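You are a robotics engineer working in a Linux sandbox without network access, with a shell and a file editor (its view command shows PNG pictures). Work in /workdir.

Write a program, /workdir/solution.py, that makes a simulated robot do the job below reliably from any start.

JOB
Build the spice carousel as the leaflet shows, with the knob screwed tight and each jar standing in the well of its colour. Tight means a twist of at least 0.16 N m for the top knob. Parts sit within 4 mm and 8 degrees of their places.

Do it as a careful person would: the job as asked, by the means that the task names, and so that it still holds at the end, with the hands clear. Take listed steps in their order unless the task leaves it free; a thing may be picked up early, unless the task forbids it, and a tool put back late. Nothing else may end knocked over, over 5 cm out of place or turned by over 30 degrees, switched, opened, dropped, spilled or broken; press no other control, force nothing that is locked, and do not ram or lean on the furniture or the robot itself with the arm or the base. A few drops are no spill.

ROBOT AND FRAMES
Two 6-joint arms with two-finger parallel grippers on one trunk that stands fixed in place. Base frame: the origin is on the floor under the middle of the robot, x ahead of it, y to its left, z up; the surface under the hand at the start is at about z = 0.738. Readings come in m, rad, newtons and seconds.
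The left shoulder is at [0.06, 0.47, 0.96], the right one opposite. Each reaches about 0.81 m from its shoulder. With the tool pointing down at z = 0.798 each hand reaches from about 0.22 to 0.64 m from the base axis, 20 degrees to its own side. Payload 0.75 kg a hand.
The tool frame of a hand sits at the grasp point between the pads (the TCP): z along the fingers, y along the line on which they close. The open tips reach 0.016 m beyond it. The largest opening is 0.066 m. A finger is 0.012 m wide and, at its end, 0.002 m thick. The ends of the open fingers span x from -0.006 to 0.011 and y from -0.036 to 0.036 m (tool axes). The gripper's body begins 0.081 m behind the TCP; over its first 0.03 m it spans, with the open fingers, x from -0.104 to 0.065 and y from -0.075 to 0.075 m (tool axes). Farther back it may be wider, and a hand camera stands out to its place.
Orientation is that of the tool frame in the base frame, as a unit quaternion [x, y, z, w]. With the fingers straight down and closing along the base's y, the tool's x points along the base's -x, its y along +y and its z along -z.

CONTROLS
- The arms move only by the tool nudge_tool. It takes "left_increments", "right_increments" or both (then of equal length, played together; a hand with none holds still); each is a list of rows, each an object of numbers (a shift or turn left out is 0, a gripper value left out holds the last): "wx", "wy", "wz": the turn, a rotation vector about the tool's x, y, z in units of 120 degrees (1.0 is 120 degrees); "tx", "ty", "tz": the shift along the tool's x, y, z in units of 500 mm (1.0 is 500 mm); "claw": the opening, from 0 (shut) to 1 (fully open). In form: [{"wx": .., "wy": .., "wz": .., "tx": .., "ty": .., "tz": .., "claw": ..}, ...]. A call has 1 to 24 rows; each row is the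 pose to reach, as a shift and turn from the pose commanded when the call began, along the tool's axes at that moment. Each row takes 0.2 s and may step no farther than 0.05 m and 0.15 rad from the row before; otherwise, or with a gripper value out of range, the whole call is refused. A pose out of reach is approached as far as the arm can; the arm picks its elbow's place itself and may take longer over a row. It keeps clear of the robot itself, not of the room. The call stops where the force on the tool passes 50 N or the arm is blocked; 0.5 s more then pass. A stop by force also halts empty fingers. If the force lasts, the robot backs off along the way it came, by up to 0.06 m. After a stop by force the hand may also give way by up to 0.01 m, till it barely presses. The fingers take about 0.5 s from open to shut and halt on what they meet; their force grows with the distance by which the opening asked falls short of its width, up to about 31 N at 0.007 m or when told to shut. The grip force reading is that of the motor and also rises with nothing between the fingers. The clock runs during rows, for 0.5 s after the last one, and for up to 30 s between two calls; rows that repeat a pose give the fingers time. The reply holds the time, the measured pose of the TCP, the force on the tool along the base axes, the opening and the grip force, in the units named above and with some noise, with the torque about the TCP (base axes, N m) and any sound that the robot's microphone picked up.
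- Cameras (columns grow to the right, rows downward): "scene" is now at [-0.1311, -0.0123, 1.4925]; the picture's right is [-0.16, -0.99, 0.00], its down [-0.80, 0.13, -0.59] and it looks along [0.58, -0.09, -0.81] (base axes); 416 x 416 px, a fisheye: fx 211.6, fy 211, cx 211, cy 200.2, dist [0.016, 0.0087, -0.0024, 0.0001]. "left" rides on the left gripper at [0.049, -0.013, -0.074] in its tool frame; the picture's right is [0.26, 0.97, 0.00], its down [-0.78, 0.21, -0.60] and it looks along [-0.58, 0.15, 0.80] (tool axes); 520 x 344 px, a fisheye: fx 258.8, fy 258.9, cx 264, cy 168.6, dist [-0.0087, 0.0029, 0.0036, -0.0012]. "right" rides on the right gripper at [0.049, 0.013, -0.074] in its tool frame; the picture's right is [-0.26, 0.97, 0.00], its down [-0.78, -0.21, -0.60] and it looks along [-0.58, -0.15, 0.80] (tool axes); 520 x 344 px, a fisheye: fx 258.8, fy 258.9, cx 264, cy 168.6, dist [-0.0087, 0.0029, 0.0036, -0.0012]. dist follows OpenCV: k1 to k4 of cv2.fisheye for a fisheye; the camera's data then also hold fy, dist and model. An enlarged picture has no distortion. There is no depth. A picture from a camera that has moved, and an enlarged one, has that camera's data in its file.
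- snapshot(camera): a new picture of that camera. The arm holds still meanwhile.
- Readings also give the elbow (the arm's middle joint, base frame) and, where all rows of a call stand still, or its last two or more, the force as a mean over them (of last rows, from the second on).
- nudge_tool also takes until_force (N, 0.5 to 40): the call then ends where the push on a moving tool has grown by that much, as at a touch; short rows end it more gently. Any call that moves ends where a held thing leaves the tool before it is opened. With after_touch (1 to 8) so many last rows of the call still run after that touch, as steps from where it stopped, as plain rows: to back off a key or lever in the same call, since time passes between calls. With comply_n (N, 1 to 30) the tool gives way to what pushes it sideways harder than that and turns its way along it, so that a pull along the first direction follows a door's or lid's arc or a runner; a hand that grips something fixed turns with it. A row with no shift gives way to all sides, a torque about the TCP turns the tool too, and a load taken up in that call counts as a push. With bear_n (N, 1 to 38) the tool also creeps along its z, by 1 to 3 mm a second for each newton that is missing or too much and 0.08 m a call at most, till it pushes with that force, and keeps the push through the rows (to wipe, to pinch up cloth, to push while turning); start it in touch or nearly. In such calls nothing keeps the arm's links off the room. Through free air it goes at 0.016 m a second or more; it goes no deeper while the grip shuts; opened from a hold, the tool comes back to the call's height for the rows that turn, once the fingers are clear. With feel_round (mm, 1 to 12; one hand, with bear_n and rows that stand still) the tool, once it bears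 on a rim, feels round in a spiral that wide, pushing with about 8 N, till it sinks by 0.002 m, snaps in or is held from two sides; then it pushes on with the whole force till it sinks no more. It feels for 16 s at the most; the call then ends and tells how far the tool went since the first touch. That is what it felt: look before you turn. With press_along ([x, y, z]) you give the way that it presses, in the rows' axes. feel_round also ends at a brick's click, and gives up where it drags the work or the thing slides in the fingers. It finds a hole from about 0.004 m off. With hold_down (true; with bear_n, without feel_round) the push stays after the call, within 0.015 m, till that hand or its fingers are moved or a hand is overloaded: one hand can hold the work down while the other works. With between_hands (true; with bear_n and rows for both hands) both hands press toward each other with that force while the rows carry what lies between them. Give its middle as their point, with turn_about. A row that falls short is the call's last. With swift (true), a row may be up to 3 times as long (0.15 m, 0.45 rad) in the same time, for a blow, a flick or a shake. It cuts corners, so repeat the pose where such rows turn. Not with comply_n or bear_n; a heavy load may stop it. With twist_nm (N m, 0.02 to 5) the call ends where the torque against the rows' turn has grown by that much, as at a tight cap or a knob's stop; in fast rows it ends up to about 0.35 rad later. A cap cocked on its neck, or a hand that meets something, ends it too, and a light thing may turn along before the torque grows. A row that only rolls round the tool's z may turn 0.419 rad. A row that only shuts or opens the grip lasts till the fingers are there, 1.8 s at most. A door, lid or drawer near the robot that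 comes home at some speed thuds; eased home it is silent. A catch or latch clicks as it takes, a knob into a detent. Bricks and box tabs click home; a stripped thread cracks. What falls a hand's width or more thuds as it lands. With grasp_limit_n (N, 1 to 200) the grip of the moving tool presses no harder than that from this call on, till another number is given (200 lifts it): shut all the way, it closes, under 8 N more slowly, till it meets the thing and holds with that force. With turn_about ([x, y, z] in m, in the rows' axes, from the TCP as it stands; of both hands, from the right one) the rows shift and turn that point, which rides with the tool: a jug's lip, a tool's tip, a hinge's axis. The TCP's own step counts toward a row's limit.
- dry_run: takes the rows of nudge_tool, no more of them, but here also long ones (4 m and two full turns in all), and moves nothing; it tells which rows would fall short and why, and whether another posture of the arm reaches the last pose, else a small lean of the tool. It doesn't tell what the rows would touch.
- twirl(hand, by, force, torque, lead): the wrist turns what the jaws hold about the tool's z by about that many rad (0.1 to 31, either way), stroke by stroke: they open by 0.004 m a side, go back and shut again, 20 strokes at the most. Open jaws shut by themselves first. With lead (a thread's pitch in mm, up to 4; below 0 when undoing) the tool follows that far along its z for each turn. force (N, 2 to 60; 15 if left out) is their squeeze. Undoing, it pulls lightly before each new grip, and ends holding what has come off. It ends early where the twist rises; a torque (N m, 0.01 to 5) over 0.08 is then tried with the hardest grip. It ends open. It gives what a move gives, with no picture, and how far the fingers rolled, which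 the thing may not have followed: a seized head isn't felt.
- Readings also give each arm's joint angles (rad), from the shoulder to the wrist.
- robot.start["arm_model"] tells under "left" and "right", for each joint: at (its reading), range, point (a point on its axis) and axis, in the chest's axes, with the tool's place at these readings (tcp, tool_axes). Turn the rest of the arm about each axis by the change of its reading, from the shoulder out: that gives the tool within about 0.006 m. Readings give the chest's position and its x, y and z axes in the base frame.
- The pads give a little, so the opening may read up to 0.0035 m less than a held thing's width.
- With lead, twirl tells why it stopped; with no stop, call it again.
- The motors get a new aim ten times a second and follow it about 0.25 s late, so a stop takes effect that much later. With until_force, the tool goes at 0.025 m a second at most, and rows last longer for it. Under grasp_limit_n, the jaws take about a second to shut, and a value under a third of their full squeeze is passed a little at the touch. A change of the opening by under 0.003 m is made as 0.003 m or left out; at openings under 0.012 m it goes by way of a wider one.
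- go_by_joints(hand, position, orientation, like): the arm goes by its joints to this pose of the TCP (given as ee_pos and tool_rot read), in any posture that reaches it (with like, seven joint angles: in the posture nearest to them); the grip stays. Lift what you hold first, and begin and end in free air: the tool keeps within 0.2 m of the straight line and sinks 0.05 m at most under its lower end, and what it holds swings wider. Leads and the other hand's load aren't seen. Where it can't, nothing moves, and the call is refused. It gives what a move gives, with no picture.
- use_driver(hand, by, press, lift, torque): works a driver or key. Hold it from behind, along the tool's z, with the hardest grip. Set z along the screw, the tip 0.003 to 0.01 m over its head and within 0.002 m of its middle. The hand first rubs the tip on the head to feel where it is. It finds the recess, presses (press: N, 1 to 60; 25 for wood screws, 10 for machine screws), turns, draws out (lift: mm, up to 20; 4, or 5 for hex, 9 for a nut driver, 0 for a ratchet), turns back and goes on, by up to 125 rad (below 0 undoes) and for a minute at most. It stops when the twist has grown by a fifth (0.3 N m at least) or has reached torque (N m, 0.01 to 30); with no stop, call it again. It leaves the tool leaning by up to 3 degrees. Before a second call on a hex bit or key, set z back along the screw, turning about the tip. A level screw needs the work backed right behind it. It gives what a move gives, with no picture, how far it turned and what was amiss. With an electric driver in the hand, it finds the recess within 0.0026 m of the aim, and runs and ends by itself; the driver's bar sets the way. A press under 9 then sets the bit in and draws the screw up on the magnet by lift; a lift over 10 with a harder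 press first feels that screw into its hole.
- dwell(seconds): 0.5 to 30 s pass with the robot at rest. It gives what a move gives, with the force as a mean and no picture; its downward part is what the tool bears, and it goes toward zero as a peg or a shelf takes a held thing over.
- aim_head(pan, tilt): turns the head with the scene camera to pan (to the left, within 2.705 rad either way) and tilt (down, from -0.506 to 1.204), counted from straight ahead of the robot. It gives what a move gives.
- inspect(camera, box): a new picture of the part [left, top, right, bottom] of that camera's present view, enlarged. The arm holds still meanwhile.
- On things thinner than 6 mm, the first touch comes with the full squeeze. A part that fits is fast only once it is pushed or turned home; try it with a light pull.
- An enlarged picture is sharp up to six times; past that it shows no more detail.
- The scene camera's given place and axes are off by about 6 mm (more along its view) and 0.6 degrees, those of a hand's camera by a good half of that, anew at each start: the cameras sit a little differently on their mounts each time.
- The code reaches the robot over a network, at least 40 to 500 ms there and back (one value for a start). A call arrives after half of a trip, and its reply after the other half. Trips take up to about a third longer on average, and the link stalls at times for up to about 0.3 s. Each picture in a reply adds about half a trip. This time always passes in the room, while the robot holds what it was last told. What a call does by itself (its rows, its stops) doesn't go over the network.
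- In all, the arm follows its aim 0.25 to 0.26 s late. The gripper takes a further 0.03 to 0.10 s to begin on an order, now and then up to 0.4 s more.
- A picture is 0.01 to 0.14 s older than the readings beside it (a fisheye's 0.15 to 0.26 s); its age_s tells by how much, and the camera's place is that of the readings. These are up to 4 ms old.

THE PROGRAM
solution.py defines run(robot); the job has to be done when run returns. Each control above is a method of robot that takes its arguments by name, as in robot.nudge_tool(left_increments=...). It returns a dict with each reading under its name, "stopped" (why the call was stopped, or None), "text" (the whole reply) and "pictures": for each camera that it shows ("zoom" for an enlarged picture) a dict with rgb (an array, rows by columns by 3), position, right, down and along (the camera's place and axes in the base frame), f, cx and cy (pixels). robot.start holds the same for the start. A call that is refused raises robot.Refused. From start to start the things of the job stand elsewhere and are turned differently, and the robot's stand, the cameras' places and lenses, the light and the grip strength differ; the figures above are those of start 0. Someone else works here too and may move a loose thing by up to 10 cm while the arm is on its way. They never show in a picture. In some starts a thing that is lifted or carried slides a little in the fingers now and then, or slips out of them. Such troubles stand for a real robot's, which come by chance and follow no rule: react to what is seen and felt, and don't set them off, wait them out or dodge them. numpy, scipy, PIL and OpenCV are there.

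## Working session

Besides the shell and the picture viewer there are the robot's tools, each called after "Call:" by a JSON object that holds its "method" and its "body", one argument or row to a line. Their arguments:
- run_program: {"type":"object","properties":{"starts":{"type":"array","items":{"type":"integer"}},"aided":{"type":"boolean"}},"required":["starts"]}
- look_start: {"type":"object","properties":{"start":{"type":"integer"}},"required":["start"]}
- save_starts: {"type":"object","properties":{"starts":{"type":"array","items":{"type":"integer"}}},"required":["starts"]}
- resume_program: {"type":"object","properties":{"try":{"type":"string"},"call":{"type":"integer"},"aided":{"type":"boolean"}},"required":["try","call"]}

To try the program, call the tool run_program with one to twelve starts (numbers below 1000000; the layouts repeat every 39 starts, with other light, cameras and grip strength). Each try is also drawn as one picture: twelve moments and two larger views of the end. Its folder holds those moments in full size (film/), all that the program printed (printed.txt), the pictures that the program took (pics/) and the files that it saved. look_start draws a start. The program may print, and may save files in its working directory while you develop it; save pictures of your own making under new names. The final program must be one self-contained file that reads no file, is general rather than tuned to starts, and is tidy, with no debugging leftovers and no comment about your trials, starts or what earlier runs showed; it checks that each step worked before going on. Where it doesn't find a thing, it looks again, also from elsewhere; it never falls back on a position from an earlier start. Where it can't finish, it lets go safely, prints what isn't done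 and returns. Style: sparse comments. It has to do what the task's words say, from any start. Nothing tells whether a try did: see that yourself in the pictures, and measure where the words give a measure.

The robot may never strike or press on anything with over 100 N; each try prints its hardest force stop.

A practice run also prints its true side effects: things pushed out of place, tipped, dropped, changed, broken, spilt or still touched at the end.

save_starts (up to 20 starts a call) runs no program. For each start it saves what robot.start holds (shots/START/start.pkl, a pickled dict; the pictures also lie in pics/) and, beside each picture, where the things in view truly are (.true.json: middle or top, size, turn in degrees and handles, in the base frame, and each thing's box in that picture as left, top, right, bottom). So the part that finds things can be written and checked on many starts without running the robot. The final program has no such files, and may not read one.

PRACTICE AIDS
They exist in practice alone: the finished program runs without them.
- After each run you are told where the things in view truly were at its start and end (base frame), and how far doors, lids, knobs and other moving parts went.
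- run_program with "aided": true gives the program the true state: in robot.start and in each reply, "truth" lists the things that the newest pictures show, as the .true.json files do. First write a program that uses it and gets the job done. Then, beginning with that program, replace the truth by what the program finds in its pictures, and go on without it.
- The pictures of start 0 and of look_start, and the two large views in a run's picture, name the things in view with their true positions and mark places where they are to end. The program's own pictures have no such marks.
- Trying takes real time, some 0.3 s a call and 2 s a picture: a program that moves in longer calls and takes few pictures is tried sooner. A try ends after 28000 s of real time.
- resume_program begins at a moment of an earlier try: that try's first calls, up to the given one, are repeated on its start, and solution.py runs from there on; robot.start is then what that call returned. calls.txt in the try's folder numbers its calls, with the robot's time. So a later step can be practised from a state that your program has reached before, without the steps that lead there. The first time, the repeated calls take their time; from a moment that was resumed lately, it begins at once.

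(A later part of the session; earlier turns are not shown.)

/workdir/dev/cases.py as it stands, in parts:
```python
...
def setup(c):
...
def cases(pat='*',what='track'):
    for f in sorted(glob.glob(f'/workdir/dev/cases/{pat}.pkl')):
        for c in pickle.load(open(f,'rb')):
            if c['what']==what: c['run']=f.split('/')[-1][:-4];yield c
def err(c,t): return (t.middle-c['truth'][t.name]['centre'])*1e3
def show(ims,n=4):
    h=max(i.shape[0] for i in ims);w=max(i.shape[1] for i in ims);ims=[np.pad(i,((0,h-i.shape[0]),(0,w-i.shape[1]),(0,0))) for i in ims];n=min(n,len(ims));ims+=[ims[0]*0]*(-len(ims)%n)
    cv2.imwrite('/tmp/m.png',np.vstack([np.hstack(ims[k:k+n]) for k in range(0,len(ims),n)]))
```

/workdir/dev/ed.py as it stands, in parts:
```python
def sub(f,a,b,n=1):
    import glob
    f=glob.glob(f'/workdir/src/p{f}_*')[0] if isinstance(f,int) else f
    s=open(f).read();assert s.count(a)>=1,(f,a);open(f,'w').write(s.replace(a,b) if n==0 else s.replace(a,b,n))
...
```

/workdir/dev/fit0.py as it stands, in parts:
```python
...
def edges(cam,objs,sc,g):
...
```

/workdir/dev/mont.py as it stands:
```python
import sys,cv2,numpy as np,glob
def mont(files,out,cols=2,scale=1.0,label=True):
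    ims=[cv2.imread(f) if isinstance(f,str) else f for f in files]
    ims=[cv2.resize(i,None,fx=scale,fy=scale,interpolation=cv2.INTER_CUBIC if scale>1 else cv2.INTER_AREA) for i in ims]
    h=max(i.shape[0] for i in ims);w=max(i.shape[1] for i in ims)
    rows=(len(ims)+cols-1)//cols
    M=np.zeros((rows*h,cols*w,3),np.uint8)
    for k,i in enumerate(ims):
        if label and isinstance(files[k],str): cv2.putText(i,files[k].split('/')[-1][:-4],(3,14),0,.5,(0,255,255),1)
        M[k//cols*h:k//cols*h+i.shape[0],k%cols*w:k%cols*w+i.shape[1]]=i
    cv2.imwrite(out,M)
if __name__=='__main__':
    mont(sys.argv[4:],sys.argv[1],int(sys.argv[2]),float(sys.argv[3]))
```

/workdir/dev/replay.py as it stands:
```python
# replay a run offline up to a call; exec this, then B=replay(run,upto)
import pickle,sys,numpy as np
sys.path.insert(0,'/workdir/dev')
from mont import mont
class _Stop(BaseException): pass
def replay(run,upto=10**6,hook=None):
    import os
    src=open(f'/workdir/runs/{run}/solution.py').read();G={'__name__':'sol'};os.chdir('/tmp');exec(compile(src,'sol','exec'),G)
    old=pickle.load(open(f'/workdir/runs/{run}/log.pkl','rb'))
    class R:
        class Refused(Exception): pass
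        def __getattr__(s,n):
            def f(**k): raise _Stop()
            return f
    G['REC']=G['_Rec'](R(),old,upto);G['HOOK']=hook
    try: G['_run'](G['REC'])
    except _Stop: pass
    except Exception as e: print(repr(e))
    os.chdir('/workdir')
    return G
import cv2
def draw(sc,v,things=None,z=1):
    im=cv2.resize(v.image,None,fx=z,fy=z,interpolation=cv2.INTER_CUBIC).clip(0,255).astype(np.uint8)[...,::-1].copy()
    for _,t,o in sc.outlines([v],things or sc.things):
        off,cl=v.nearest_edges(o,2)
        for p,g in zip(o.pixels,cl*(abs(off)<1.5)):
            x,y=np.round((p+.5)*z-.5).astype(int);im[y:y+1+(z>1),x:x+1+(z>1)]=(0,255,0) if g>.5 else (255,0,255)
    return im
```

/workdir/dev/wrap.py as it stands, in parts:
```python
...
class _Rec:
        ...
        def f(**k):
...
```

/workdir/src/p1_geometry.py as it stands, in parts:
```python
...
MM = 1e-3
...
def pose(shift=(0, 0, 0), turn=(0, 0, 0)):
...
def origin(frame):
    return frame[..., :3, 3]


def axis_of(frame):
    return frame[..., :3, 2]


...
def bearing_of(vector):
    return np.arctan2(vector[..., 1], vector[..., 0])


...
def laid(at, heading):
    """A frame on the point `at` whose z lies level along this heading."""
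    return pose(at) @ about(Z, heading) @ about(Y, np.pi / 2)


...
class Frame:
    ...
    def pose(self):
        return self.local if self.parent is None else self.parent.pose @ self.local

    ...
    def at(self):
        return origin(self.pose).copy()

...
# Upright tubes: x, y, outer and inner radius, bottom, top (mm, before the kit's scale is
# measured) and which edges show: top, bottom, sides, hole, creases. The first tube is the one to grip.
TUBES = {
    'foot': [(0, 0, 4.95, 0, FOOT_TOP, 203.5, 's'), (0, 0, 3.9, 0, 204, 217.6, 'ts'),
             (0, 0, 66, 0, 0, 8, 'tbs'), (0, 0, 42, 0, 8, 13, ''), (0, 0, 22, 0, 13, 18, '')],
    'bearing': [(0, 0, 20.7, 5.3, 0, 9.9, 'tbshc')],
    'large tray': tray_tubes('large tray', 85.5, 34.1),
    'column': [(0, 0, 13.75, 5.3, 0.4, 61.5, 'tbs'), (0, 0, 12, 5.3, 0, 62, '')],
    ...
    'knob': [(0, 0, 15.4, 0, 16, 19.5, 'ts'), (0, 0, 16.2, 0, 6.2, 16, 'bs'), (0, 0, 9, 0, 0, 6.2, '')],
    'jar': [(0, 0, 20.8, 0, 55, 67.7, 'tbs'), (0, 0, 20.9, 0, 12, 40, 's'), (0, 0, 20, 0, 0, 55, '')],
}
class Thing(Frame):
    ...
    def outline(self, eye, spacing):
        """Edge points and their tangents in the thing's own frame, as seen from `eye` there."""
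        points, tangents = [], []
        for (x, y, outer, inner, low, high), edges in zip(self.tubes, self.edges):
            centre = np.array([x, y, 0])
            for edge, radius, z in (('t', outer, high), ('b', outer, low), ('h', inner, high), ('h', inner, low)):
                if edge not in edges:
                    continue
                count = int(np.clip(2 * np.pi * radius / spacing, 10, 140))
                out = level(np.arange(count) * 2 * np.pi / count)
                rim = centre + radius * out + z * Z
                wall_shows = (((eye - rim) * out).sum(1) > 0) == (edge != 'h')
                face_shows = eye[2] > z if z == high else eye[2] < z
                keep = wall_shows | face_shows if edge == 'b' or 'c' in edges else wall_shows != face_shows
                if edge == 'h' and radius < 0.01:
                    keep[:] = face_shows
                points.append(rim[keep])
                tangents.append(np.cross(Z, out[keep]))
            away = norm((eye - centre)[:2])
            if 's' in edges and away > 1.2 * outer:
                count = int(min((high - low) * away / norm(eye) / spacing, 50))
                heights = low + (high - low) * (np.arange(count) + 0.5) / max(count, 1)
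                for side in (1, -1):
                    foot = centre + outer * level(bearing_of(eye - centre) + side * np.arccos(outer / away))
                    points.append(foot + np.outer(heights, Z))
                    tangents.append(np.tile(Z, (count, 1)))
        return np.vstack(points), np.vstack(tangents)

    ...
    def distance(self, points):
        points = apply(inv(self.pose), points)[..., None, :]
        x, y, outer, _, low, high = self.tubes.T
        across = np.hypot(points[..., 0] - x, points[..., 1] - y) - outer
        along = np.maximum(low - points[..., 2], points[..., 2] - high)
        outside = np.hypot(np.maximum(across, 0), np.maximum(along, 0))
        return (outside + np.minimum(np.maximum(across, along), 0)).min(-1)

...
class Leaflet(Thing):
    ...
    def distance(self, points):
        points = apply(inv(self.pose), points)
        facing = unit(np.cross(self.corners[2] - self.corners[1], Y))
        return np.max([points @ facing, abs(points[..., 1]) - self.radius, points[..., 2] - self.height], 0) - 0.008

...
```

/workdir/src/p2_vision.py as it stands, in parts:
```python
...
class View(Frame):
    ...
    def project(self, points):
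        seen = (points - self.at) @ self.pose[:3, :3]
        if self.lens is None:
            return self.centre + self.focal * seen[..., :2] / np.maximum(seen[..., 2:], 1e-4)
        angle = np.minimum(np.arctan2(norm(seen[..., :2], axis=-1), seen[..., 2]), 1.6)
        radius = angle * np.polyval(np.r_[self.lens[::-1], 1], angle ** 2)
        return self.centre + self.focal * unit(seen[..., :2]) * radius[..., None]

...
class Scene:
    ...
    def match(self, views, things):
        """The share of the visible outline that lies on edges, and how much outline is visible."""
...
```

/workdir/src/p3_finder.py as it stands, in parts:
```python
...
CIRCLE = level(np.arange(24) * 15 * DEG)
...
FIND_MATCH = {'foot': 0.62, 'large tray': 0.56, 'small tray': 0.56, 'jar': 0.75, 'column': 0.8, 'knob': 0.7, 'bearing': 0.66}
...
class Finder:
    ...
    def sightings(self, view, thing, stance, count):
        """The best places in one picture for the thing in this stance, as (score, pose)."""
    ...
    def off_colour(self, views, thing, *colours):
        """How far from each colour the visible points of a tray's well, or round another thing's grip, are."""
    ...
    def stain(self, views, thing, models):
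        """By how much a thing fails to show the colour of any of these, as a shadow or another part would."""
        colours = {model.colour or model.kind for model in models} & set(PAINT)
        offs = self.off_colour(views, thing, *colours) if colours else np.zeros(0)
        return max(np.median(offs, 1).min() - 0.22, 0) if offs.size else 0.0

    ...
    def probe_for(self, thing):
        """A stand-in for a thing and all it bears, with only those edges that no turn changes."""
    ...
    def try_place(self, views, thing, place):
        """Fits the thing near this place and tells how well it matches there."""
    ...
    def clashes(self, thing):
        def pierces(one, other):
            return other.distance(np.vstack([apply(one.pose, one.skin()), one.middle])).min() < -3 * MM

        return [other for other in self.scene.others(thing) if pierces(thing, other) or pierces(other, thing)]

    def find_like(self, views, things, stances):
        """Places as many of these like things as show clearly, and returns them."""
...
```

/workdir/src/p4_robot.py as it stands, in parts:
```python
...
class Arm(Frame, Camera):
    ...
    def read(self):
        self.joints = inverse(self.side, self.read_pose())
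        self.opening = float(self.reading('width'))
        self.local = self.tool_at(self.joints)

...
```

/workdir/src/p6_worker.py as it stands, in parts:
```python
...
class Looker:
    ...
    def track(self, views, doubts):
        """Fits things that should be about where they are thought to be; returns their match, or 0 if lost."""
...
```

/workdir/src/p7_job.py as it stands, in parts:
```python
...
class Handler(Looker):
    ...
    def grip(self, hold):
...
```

```bash
cd /workdir && cat dev/mkcases.py dev/cases.py dev/stopn.py dev/wrap.py
```

```text
# mkcases.py run... : saves the scene before each track() and review() call
exec(open('/workdir/dev/replay.py').read())
import os,inspect
for run in sys.argv[1:]:
    src=open(f'/workdir/runs/{run}/solution.py').read();G={'__name__':'sol'};os.makedirs(f'/tmp/w{os.getpid()}',exist_ok=True);os.chdir(f'/tmp/w{os.getpid()}');exec(compile(src,'sol','exec'),G)
    old=pickle.load(open(f'/workdir/runs/{run}/log.pkl','rb'));C=[]
    class R:
        class Refused(Exception): pass
        def __getattr__(s,n):
            def f(**k): raise _Stop()
            return f
    vi=G['View'].__init__
    def vi2(s,p,*a,**k): vi(s,p,*a,**k);s.pic=p
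    G['View'].__init__=vi2
    def wrap(name):
        f=getattr(G['Looker'],name)
        def g(s,views,*a,**k):
            sc=s.scene;nm=lambda p:'table' if p is sc.table else getattr(p,'name',None)
            if not a or all(nm(t) for t in a[0]):
                C.append(dict(what=name,n=len(G['REC'].log),by=[x.function for x in inspect.stack(0)[1:] if x.function!='g'][:3],scale=sc.foot.scale,table=sc.table.local,
                 things={t.name:(nm(t.parent),t.local.copy()) for t in sc.kit+[sc.leaflet]},arms={x.name:x.local for x in s.arms},
                 views=[(v.rig.name,v.pic,v.pose,v.screens) for v in views],doubts={t.name:d for t,d in a[0].items()} if a else {},
                 truth={G['_NAMES'].get(k,k):v for k,v in G['REC'].truth.items()}))
            return f(s,views,*a,**k)
        setattr(G['Looker'],name,g)
    wrap('track');wrap('review')
    G['REC']=G['_Rec'](R(),old,10**6);G['print']=lambda *a,**k:0
    try: G['_run'](G['REC'])
    except (_Stop,RuntimeError): pass
    pickle.dump(C,open(f'/workdir/dev/cases/{run}.pkl','wb'));print(run,len(C),flush=True)
exec(open('/workdir/dev/load.py').read())
class Rig(Frame):
    error=None
    def camera_pose(s,v,e): return v.given
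def setup(c):
    L=Builder.__new__(Builder);sc=L.scene=Scene();L.finder=Finder(sc);L.hold=None;sc.set_scale(c['scale']);sc.table.local=c['table']
    F={t.name:t for t in sc.kit+[sc.leaflet]};F['table']=sc.table;F[None]=None
    for n in('left','right','scene'): F[n]=Rig(None,c['arms'].get(n));F[n].name=n
    for n,(p,l) in c['things'].items(): F[n].parent=F[p];F[n].local=None if l is None else l.copy()
    V=[]
    for n,pic,p,scr in c['views']:
        v=View(pic,F[n]);v.parent.local=p;v.screens=scr;V.append(v)
    return L,F,V,{F[n]:d.copy() for n,d in c['doubts'].items()}
def cases(pat='*',what='track'):
    for f in sorted(glob.glob(f'/workdir/dev/cases/{pat}.pkl')):
        for c in pickle.load(open(f,'rb')):
            if c['what']==what: c['run']=f.split('/')[-1][:-4];yield c
def err(c,t): return (t.middle-c['truth'][t.name]['centre'])*1e3
def show(ims,n=4):
    h=max(i.shape[0] for i in ims);w=max(i.shape[1] for i in ims);ims=[np.pad(i,((0,h-i.shape[0]),(0,w-i.shape[1]),(0,0))) for i in ims];n=min(n,len(ims));ims+=[ims[0]*0]*(-len(ims)%n)
    cv2.imwrite('/tmp/m.png',np.vstack([np.hstack(ims[k:k+n]) for k in range(0,len(ims),n)]))
# stop after MAXT troubles or when the thing UNTIL is done
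_rec=Builder.recover;_NT=[0]
def _rec2(s):
    _NT[0]+=1
    if _NT[0]>MAXT: raise RuntimeError('trouble')
    _rec(s)
Builder.recover=_rec2
_w=Builder.work
def _w2(s):
    if any(t.name==UNTIL and s.is_done(t) for t in s.steps): raise RuntimeError('until')
    return _w(s)
Builder.work=_w2
_call3=Link.call
def _call4(s,c,**k):
    if len(REC.log)>1600: raise RuntimeError('too long')
    return _call3(s,c,**k)
Link.call=_call4


# ---- dev wrapper
import pickle as _pk, time as _time, traceback as _tb, os as _os
np.set_printoptions(precision=2,suppress=True,linewidth=200)
class _Rec:
    def __init__(s,robot,old=None,upto=0):
        s.r=robot;s.Refused=robot.Refused;s.old=old[1][:upto] if old else [];s.start=old[0] if old else robot.start;s.log=[];s.truth={}
    def __getattr__(s,n):
        def f(**k):
            if len(s.log)<len(s.old):
                e=s.old[len(s.log)];assert e[0]==n,(len(s.log),e[0],n);r=e[2]
            else:
                try: r=getattr(s.r,n)(**k)
                except s.Refused as x: r=str(x)
            s.log.append((n,k,r))
            if isinstance(r,str): raise s.Refused(r)
            s.truth.update({t['name']:t for t in r.get('truth',[])})
            return r
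        return f
_run=run
def run(robot):
    global REC
    REC=_Rec(robot,*( (_pk.load(open(RESUME[0],'rb')),RESUME[1]) if RESUME else ()))
    try: _run(REC)
    except Exception as x: print([(f.name,f.lineno) for f in _tb.extract_tb(x.__traceback__) if f.name!='g'][2:],repr(x)[:300])
    finally:
        _pk.dump((REC.start,REC.log),open('log.pkl','wb'));print('calls',len(REC.log),'cpu',round(_time.process_time()))
```

```bash
cd /workdir && cat dev/x_lay.py; for r in 13 14 16 17; do echo == $r; grep -h 'TROUBLE\|FOUND\|MISSING\|SOUND' runs/039_start$r/trace.txt | cut -c1-200 | tail -14; done; (python3 dev/mkcases.py 039_start13 039_start14 > /tmp/a.txt 2>&1 & python3 dev/mkcases.py 039_start16 039_start17 > /tmp/b.txt 2>&1 ; wait); cat /tmp/a.txt /tmp/b.txt
```

```text
# experiment: drag the foot, lay things down, look, stand them up again
def _build(s):
    sc,P=s.scene,s.planner;rng=np.random.default_rng(1)
    def safe(f,n=3):
        for i in range(n):
            try: return f()
            except Trouble as e:
                print('T',e)
                if P.borders is not None: s.recover()
    safe(s.first_survey);safe(s.place_foot);laid_=[];keep=P.surround(sc.foot.at)
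    def lay(t):
        tk={w:h for w,h in P.takes(t,t.pose,LEANS[5:7]).items() if not h.blockers}
        for spot,h in itertools.product(P.free_spots(t,keep,[])[:6] if tk else [],rng.uniform(0,7,8)):
            place=laid(origin(spot)+t.radius*Z-t.height/2*level(h),h);m=P.pair(tk,P.puts(t,place,LIFT,tk))
            if m and not m.put.blockers and min(o.distance(apply(place,t.skin())).min() for o in sc.others(t))>.01:
                s.take(m.take);laid_.append(t);return s.set_down(m.put)
    for t in [sc.parts['column'],sc.jars['black'],sc.jars['white'],*sorted(sc.jars.values(),key=lambda j:-abs(j.at[1]))]:
        if len(laid_)<6 and t not in laid_ and t.known: safe(lambda:lay(t),1)
    s.hold=None;s.survey()
    for t in laid_[:3]:
        if t.known: safe(lambda:s.clear_away(t,keep),1)
    raise RuntimeError('end')
Builder.build=_build
== 13
327   FOUND yellow jar [0.33 -0.46 0.74] |T [4.5 0.5 -2.3] 0
430  TROUBLE there is no way to move the column
== 14
== 16
== 17
104  MISSING column
115   MISSING column
481  MISSING column
039_start13 160
039_start14 110
039_start16 150
039_start17 104
```

```bash
cd /workdir && cat > /tmp/t1.py <<'E'
exec(open('/workdir/dev/cases.py').read())
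for c in cases('039*','review'):
    print(c['run'],c['n'],c['by'],len(c['views']))
print(c['truth']['black jar']);print(c['truth']['column'])
E
python3 /tmp/t1.py; cat dev/load.py; cat dev/trace.py | head -70; cat runs/039_start17/printed.txt
```

```text
039_start13 131 ['first_survey', 'safe', '_build'] 26
039_start13 327 ['survey', 'recover', '_rec2'] 8
039_start13 430 ['survey', '_build', 'run'] 8
039_start13 439 ['survey', 'recover', '_rec2'] 8
039_start14 118 ['first_survey', 'safe', '_build'] 26
039_start14 403 ['survey', '_build', 'run'] 8
039_start16 133 ['first_survey', 'safe', '_build'] 26
039_start16 447 ['survey', '_build', 'run'] 8
039_start17 104 ['first_survey', 'safe', '_build'] 26
039_start17 115 ['survey', 'first_survey', 'safe'] 8
039_start17 481 ['survey', '_build', 'run'] 8
{'name': 'cloves jar', 'centre': [0.455, 0.303, 0.76], 'size': [0.041, 0.041, 0.067], 'yaw': 117.0, 'tilt': 90, 'foot_top_z': [0.731, 0.789]}
{'name': 'wooden column', 'centre': [0.642, 0.021, 0.769], 'size': [0.027, 0.027, 0.061], 'yaw': -102.0, 'tilt': 0, 'foot_top_z': [0.739, 0.8]}
import pickle,time,sys,glob,os
for _f in sorted(glob.glob('/workdir/src/p[0-9]*.py')): exec(compile(open(_f).read(),_f,'exec'))
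np.set_printoptions(precision=2,suppress=True,linewidth=220)
NAMES={'carousel foot':'foot','thrust bearing':'bearing','wooden column':'column','large carousel tray':'large tray','small carousel tray':'small tray','top knob':'knob'}
NAMES.update({s+' jar':c+' jar' for s,c in zip('paprika turmeric oregano cumin ginger cayenne sumac cloves nutmeg'.split(),LOWER+UPPER)})
def tpose(t): return pose([*t['centre'][:2],t['foot_top_z'][0]],Z*(t['yaw']-90)*DEG)
def readlog(run):
    st,log=pickle.load(open(f'/workdir/runs/{run}/log.pkl','rb'))
    T={}
    for r in [st]+[e[2] for e in log if not isinstance(e[2],str)]:
        for t in r.get('truth',[]):
            if t['name'] in NAMES: T.setdefault(NAMES[t['name']],t)
    return st,log,T
def views_of(run):
    st,log,T=readlog(run)
    class R: start=st
    link=Link(R);cams={'left':Arm(link,'left'),'right':Arm(link,'right')};cams['scene']=Head(link,list(cams.values()));V=[]
    for n,k,r in log:
        link.readings.update(r);cams['left'].read();cams['right'].read()
        if n in('snapshot','inspect'): V.append(cams[k['camera']].view_of(r['pictures']['zoom' if n=='inspect' else k['camera']]))
    return cams,V,T
def draw(sc,v,things=None,z=1):
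    im=cv2.resize(v.image,None,fx=z,fy=z,interpolation=cv2.INTER_CUBIC).clip(0,255).astype(np.uint8)[...,::-1].copy()
    for _,t,o in sc.outlines([v],things or sc.things):
        off,cl=v.nearest_edges(o,2)
        for p,g in zip(o.pixels,cl*(abs(off)<1.5)):
            x,y=np.round((p+.5)*z-.5).astype(int);im[y:y+1+(z>1),x:x+1+(z>1)]=(0,255,0) if g>.5 else (255,0,255)
    return im
sys.path.insert(0,'/workdir/dev')
from mont import mont

# ---- dev trace
_NAMES={'carousel foot':'foot','thrust bearing':'bearing','wooden column':'column','large carousel tray':'large tray','small carousel tray':'small tray','top knob':'knob'}
_NAMES.update({s+' jar':c+' jar' for s,c in zip('paprika turmeric oregano cumin ginger cayenne sumac cloves nutmeg'.split(),LOWER+UPPER)})
_TF=None;_DEPTH=[0];HOOK=None
def _tr(*a):
    global _TF
    _TF=_TF or open('trace.txt','w')
    print(len(REC.log),' '*_DEPTH[0]+' '.join(' '.join(map(str,a)).split()).replace('[ ','[').replace(' ]',']'),file=_TF,flush=True)
def _truth(t):
    for k,v in REC.truth.items():
        if _NAMES.get(k)==getattr(t,'name','-'): return f"|T {((t.middle-v['centre'])*1e3).round(1)} {v['tilt']}"
    return ''
def _desc(x):
    if isinstance(x,(Thing,Arm)): return x.name
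    if isinstance(x,Hold): return f'{x.thing.name} {x.arm.name} lean {x.lean/DEG:.0f} at {origin(x.place).round(3).tolist()} cost {x.cost:.1f}'
    return ''
def _wrap(cls,name):
    f=getattr(cls,name,None)
    if not f: return
    def g(s,*a,**k):
        _tr(name,*map(_desc,a));_DEPTH[0]+=1
        try: return f(s,*a,**k)
        except Trouble as e:
            if not getattr(e,'told',0): e.told=1;_tr('TROUBLE',e)
            raise
        finally: _DEPTH[0]-=1
    setattr(cls,name,g)
for _n in 'first_survey survey grip set_down clear_away place_foot insert work_down screw_down bring recover'.split(): _wrap(Builder,_n)
_track=Looker.track
def _track2(s,views,doubts,*a,**k):
    b={f:f.pose for f in doubts};r=_track(s,views,doubts,*a,**k);m=s.scene.match(views,s.scene.riding(next(iter(doubts))))
    _tr('track','+'.join(sorted({v.rig.name[0] for v in views})),'ok' if r else 'LOST','m %.2f sh %.1f'%m,*[f"; {getattr(f,'name','-')} {((f.at-origin(b[f]))*1e3).round(1)} yaw {turn_of(f.pose@inv(b[f]))[2]/DEG:.1f} tilt {tilt_of(f.pose)/DEG:.1f} h {(f.at[2]-s.scene.table.at[2])*1e3:.1f} "+_truth(f) for f in doubts])
    if HOOK: HOOK(s,views,doubts)
    return r
Looker.track=_track2
_follow=Arm.follow
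def _follow2(s,legs,pace=0.028,touching=False,press=0.0,**k):
    _follow(s,legs,pace,touching,press,**k)
    if touching and s.ways.any(): _tr('slide',(s.miss(s.tool_at(np.atleast_2d(legs[-1])[-1]),PAD)*1e3).round(1),'F',s.reading('wrist_force'),press or '',*[f'h {(t.at[2]-B.scene.table.at[2])*1e3:.1f} '+_truth(t) for t in B.scene.riding(s)[:1]])
Arm.follow=_follow2
_settle=Arm.settle
def _settle2(s,goal,across,along,point=PAD,*a,**k):
    n=len(REC.log);r=_settle(s,goal,across,along,point,*a,**k);_tr('settle',len(REC.log)-n,(s.miss(goal,point)*1e3).round(1));return r
Arm.settle=_settle2
_open=Arm.set_opening
def _open2(s,o,**k):
    _open(s,o,**k)
    if o==0:_tr('shut',s.opening,s.reading('gripper_force'))
Arm.set_opening=_open2
_init=Builder.__init__
def _init2(s,r):
    global B
    B=s;_init(s,r)
Builder.__init__=_init2
_spin=Arm.spin
def _spin2(s,to,step,**k):
    r=_spin(s,to,step,**k);T=REC.truth
    if step>0.02 and step<0.3:_tr('spin',step,r,'%.2f'%(s.side*s.joints[5]),'F',s.reading('wrist_force')[2],'M',s.reading('torque')[2],*([(np.round(np.array(T[n]['centre'])*1e3).astype(int).tolist(),T[n]['yaw'],T[n]['tilt']) for n in('top knob','carousel foot')] if T else []))
    return r
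Arm.spin=_spin2
_review=Looker.review
def _review2(s,views):
    _tr('review',*['%s %.2f/%.1f'%(t.name[:3],*s.scene.match(views,s.scene.riding(t))) for t in s.scene.kit if t.known]);b={t:t.local for t in s.scene.kit if t.known}
    _review(s,views)
    for t in s.scene.kit:
        if not t.known: _tr('MISSING',t.name)
        elif b.get(t) is not t.local: _tr('FOUND',t.name,t.at,'lying'*bool(t.lying),_truth(t))
Looker.review=_review2
_turn_on=Arm.turn_on
[('_build', 2051)] RuntimeError('end')
calls 581 cpu 386
```

```bash
cd /workdir && cat > /tmp/t1.py <<'E'
exec(open('/workdir/dev/cases.py').read())
c=next(cases('039_start17','review'))
L,F,V,_=setup(c);sc=L.scene;t=F['column'];T=c['truth']['column']
print(sc.leaflet.known,sc.leaflet.at,sc.leaflet.distance(np.array([T['centre']])))
p=pose([*T['centre'][:2],sc.table.at[2]])
print(L.finder.try_place(V,t,p),err(c,t),L.finder.stain(V,t,[t]),[x.name for x in L.finder.clashes(t)])
ims=[]
for v in V:
    m,sh=sc.match([v],[t])
    if sh:
        print(v.rig.name,round(m,2),round(sh,2));x,y=(v.project(t.middle)*2).astype(int);im=np.pad(draw(sc,v,[t],2),((130,130),(130,130),(0,0)));ims.append(im[y:y+260,x:x+260])
show(ims[:12],6)
t.parent=None;pr=L.finder.probe_for(t)
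S=sorted([f for v in V for f in L.finder.sightings(v,pr,np.eye(4),9)],key=lambda f:-f[0])
for s,p in S[:10]:print(round(s,2),origin(p))
E
python3 /tmp/t1.py
```

```text
True [ 0.7  -0.02  0.74] [0.06]
0.7797195892584273 [-2.32 -1.97  3.09] 0 []
scene 0.48 0.22
scene 0.39 0.22
scene 0.72 0.92
scene 0.76 0.92
left 0.83 0.89
left 0.59 1.0
left 0.98 0.52
left 0.87 1.0
left 0.52 0.57
right 0.94 0.57
right 0.96 1.0
right 0.99 0.31
right 0.95 1.0
right 0.72 1.0
0.6 [0.64 0.02 0.74]
0.57 [0.64 0.02 0.74]
0.52 [0.64 0.02 0.74]
0.52 [0.64 0.02 0.74]
0.49 [0.64 0.02 0.74]
0.49 [0.64 0.02 0.74]
0.49 [0.64 0.02 0.74]
0.46 [0.56 0.48 0.74]
0.42 [0.35 0.15 0.74]
0.42 [0.64 0.02 0.74]
```

View /tmp/m.png

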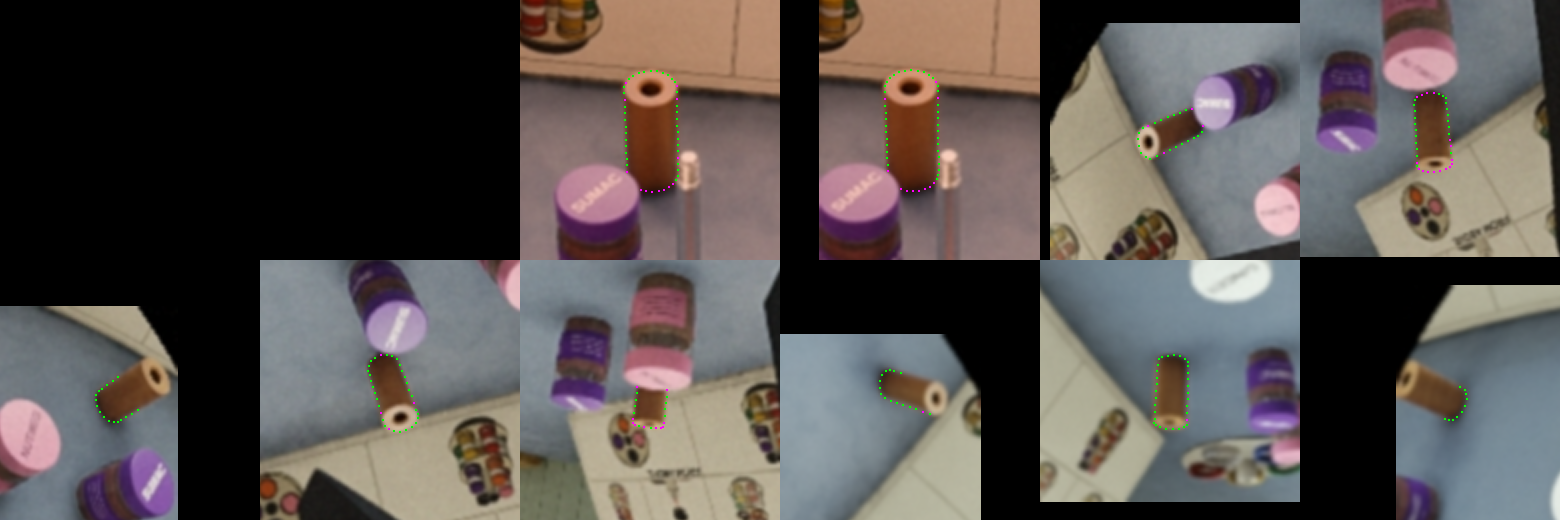

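```bash
cd /workdir && cat > /tmp/t1.py <<'E'
exec(open('/workdir/dev/cases.py').read())
ims=[]
for c in cases('039*','review'):
  if c['by'][1]!='_build': continue
  L,F,V,_=setup(c);sc=L.scene
  for t in sc.kit:
    if t.known and t.lying:
        v=max(V,key=lambda v:sc.match([v],[t])[1]);m,sh=sc.match(V,[t])
        print(c['run'],t.name,round(m,2),round(sh,2),err(c,t),np.median(L.finder.off_colour(V,t,t.colour or t.kind)).round(2));x,y=(v.project(t.middle)*2).astype(int);im=np.pad(draw(sc,v,[t],2),((130,130),(130,130),(0,0)));ims.append(im[y:y+260,x:x+260])
show(ims,6)
E
python3 /tmp/t1.py
```

```text
039_start13 column 0.99 1.64 [ 4.15 -0.34 -1.96] 0.13
039_start13 green jar 0.75 3.18 [ 4.76  0.21 -2.31] 0.15
039_start13 white jar 0.83 2.71 [ 4.36  0.26 -2.31] 0.09
039_start13 purple jar 0.8 3.81 [ 4.88  0.76 -2.31] 0.14
039_start13 black jar 0.68 1.64 [ 4.51  0.46 -2.31] 0.2
039_start13 pink jar 0.89 1.31 [ 2.99 -0.62 -2.31] 0.07
039_start14 column 0.99 2.0 [0.36 1.   0.12] 0.15
039_start14 red jar 0.94 3.21 [-0.37  2.58  0.27] 0.14
039_start14 white jar 0.87 1.54 [0.87 0.15 0.27] 0.08
039_start14 purple jar 0.92 1.57 [-1.4   1.69  0.27] 0.14
039_start14 black jar 0.75 3.54 [0.34 2.22 0.27] 0.15
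039_start14 pink jar 0.88 3.36 [0.03 2.91 0.27] 0.1
039_start16 column 0.9 3.89 [-3.63  1.35  0.78] 0.18
039_start16 yellow jar 0.86 3.05 [-1.7   1.66  1.39] 0.22
039_start16 green jar 0.75 3.52 [-2.9   0.63  1.39] 0.22
039_start16 white jar 0.86 2.0 [-1.53  1.16  0.39] 0.13
039_start16 orange jar 0.86 0.81 [-1.6   0.37  0.39] 0.15
039_start16 black jar 0.81 2.0 [-3.26  0.88  0.39] 0.26
039_start17 red jar 0.91 2.22 [-0.2  -2.84  2.56] 0.14
039_start17 yellow jar 0.88 1.59 [-3.14  1.31  2.56] 0.18
039_start17 green jar 0.78 2.62 [-0.51 -3.39  3.56] 0.13
039_start17 blue jar 0.77 1.46 [-2.85 -0.25  3.56] 0.2
039_start17 white jar 0.87 2.0 [-3.05 -1.42  2.56] 0.17
039_start17 black jar 0.82 4.0 [ 0.24 -1.66  2.56] 0.17
```

View /tmp/m.png

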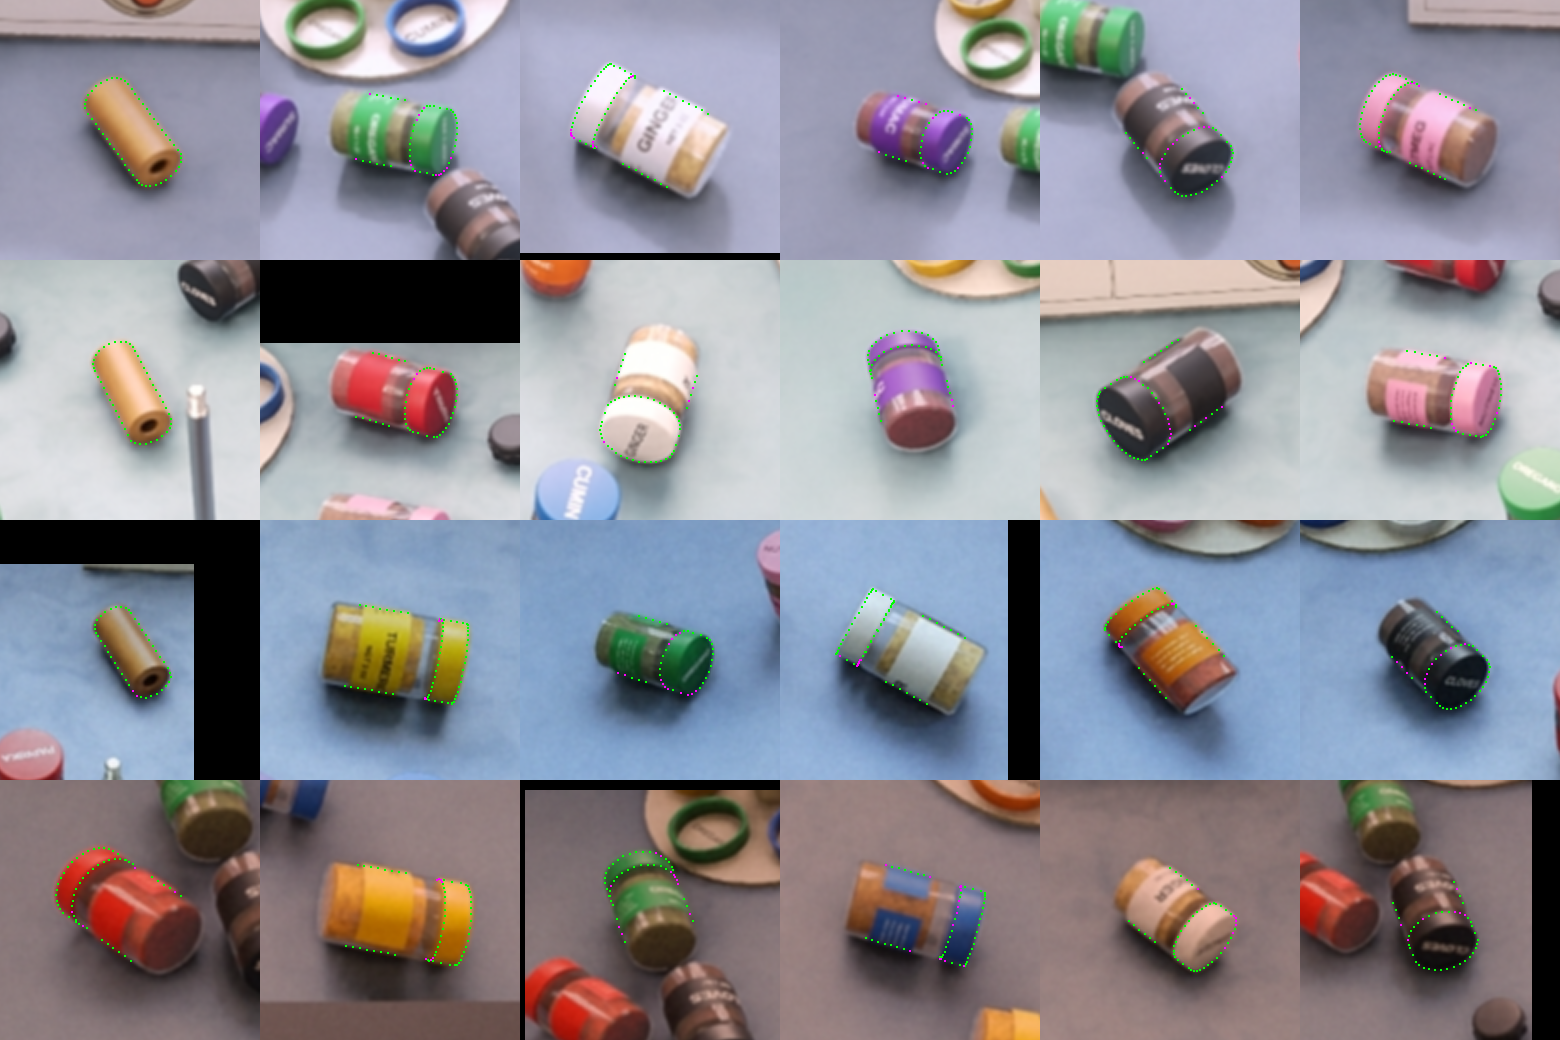

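```bash
cd /workdir && cp -r src bak/src_d && cat dev/ed.py && cat > /tmp/e.py <<'E'
exec(open('/workdir/dev/ed.py').read())
sub(1,"""            centre = np.array([x, y, 0])
""","""            centre, edges = np.array([x, y, 0]), edges.lower() if self.lying else edges
""")
E
python3 /tmp/e.py; cat > /tmp/t1.py <<'E'
exec(open('/workdir/dev/cases.py').read())
S=[]
for c in cases('039*','review'):
  if c['by'][1]!='_build': continue
  L,F,V,_=setup(c);sc=L.scene
  S+=[(sc,V,t) for t in sc.jars.values() if t.known and t.lying]
H=[]
for c in cases('039*','track'):
  if 'sight' in c['by']:
    L,F,V,D=setup(c);t=next(iter(D))
    if t.lying and t.colour: L.track(V,D);H.append((L.scene,V,t))
print(len(S),len(H))
def ev(S,r,z,e):
    ms=[]
    for sc,V,t in S:
        sh,ed=t.shape,t.edges;t.shape=np.vstack([sh,np.array([0,0,r,0,z,z+.1])*MM]);t.shape[2,2]=min(r,20)*MM;t.shape[1,2]=min(r,20.9)*MM;t.shape[2,4]=min(z,5)*MM;t.edges=['','','',e];ms.append(sc.match(V,[t])[0]);t.shape,t.edges=sh,ed
    return np.mean(ms)
for nm,rs,zs in(('lo',(19.5,20.2,20.9),(11,12,13,14,15)),('hi',(19.5,20.2,20.9),(36,37,38,39,40)),('bot',(17.5,18.3,19,20),(0,1,2,3,4))):
    for r in rs: print(nm,r,np.array([ev(S,r,z,'b') for z in zs]),np.array([ev(H,r,z,'b') for z in zs]))
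E
python3 /tmp/t1.py
```

```text
def sub(f,a,b,n=1):
    import glob
    f=glob.glob(f'/workdir/src/p{f}_*')[0] if isinstance(f,int) else f
    s=open(f).read();assert s.count(a)>=1,(f,a);open(f,'w').write(s.replace(a,b) if n==0 else s.replace(a,b,n))
def between(f,a,b,new):
    import glob
    f=glob.glob(f'/workdir/src/p{f}_*')[0] if isinstance(f,int) else f
    s=open(f).read();i=s.index(a);j=s.index(b,i+1) if b else len(s);open(f,'w').write(s[:i]+new+s[j:])
21 39
lo 19.5 [0.24 0.34 0.47 0.61 0.66] [0.25 0.31 0.42 0.51 0.54]
lo 20.2 [0.21 0.27 0.46 0.65 0.72] [0.22 0.26 0.39 0.56 0.7 ]
lo 20.9 [0.19 0.22 0.37 0.68 0.71] [0.14 0.18 0.27 0.43 0.69]
hi 19.5 [0.23 0.32 0.47 0.59 0.55] [0.07 0.18 0.43 0.58 0.34]
hi 20.2 [0.22 0.34 0.56 0.66 0.66] [0.06 0.12 0.34 0.6  0.47]
hi 20.9 [0.23 0.28 0.62 0.68 0.68] [0.12 0.12 0.26 0.6  0.52]
bot 17.5 [0.66 0.74 0.72 0.6  0.29] [0.31 0.5  0.47 0.36 0.13]
bot 18.3 [0.6  0.82 0.76 0.7  0.54] [0.3  0.43 0.62 0.57 0.38]
bot 19 [0.52 0.79 0.79 0.73 0.64] [0.17 0.36 0.55 0.71 0.65]
bot 20 [0.41 0.57 0.76 0.73 0.62] [0.09 0.19 0.35 0.54 0.66]
```

```bash
cd /workdir && cat > /tmp/e.py <<'E'
exec(open('/workdir/dev/ed.py').read())
sub(1,"""(0, 0, 20.9, 0, 12, 40, 's'), (0, 0, 20, 0, 0, 55, '')],""","""(0, 0, 20.9, 0, 14.8, 39.2, 'sTBC'),
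            (0, 0, 20, 0, 10, 55, ''), (0, 0, 18.8, 0, 2.2, 10, 'BS'), (0, 0, 15, 0, 0, 2.2, '')],""")
sub(1,"""# measured) and which edges show: top, bottom, sides, hole, creases. The first tube is the one to grip.""","""# measured) and which edges show: top, bottom, sides, hole, creases; in capitals, only when
# the thing lies on its side. The first tube is the one to grip.""")
E
python3 /tmp/e.py; cat > dev/tlose.py <<'E'
# true and false scores of the finder on review cases:  tlose.py pattern
exec(open('/workdir/dev/cases.py').read())
if os.environ.get('X'): exec(os.environ['X'])
def stances(sc,kind,lying): return laid(TUBES[kind][0][2]*sc.mm*Z,bearing_of(CIRCLE)) if lying else [np.eye(4)]
def best(L,V,t,lying):
    keep={x:(x.parent,x.local) for x in L.scene.kit};t.parent=None;fm=FIND_MATCH[t.kind];FIND_MATCH[t.kind]=.01
    ok=L.finder.find_like(V,[t],stances(L.scene,t.kind,lying));FIND_MATCH[t.kind]=fm
    r=(L.finder.try_place(V,t,t.pose)-L.finder.stain(V,t,[t]),t.middle,axis_of(t.pose)) if ok else (0,np.zeros(3),Z)
    for x,(p,l) in keep.items(): x.parent,x.local=p,l
    return r
for pat in sys.argv[1:]:
 for c in cases(pat,'review'):
  if len(c['views'])>8 or c['run'][:3]=='039' and c['by'][1]!='_build': continue
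  L,F,V,_=setup(c);sc=L.scene;out=[]
  for t in list(sc.kit):
    if t.parent is sc.table and (t.lying or t.kind in('column','knob','bearing')) or not t.parent:
        a=axis_of(t.pose);m,at,ax=best(L,V,t,c['truth'][t.name]['tilt']>45)
        out.append('%s %.2f%s'%(t.name[:4],m,' BAD' if norm(at-c['truth'][t.name]['centre'])>.008 or t.parent and a@ax<.9 else ''))
  out.append('| false')
  if all(t.known for t in sc.kit):
   for k,col,ly in(('jar','black',1),('jar','blue',1),('jar','black',0),('column',None,1),('column',None,0),('knob',None,0),('bearing',None,0)):
    t=Thing(k,col);t.scale=sc.foot.scale;sc.kit.append(t);out.append('%s%s %.2f'%((col or k)[:4],'L'*ly,best(L,V,t,ly)[0]));sc.kit.pop()
  print(c['run'],c['n'],*out,flush=True)
E
export OMP_NUM_THREADS=1; time (python3 dev/tlose.py 039_start13 039_start14 038_start13 > /tmp/a.txt 2>&1 & python3 dev/tlose.py 039_start16 039_start17 > /tmp/b.txt 2>&1 ; wait); cat /tmp/a.txt /tmp/b.txt
```

```text
Still running in the background as job /tmp/bash_jobs.1000/5e599c866b39 (pid 8375).
```

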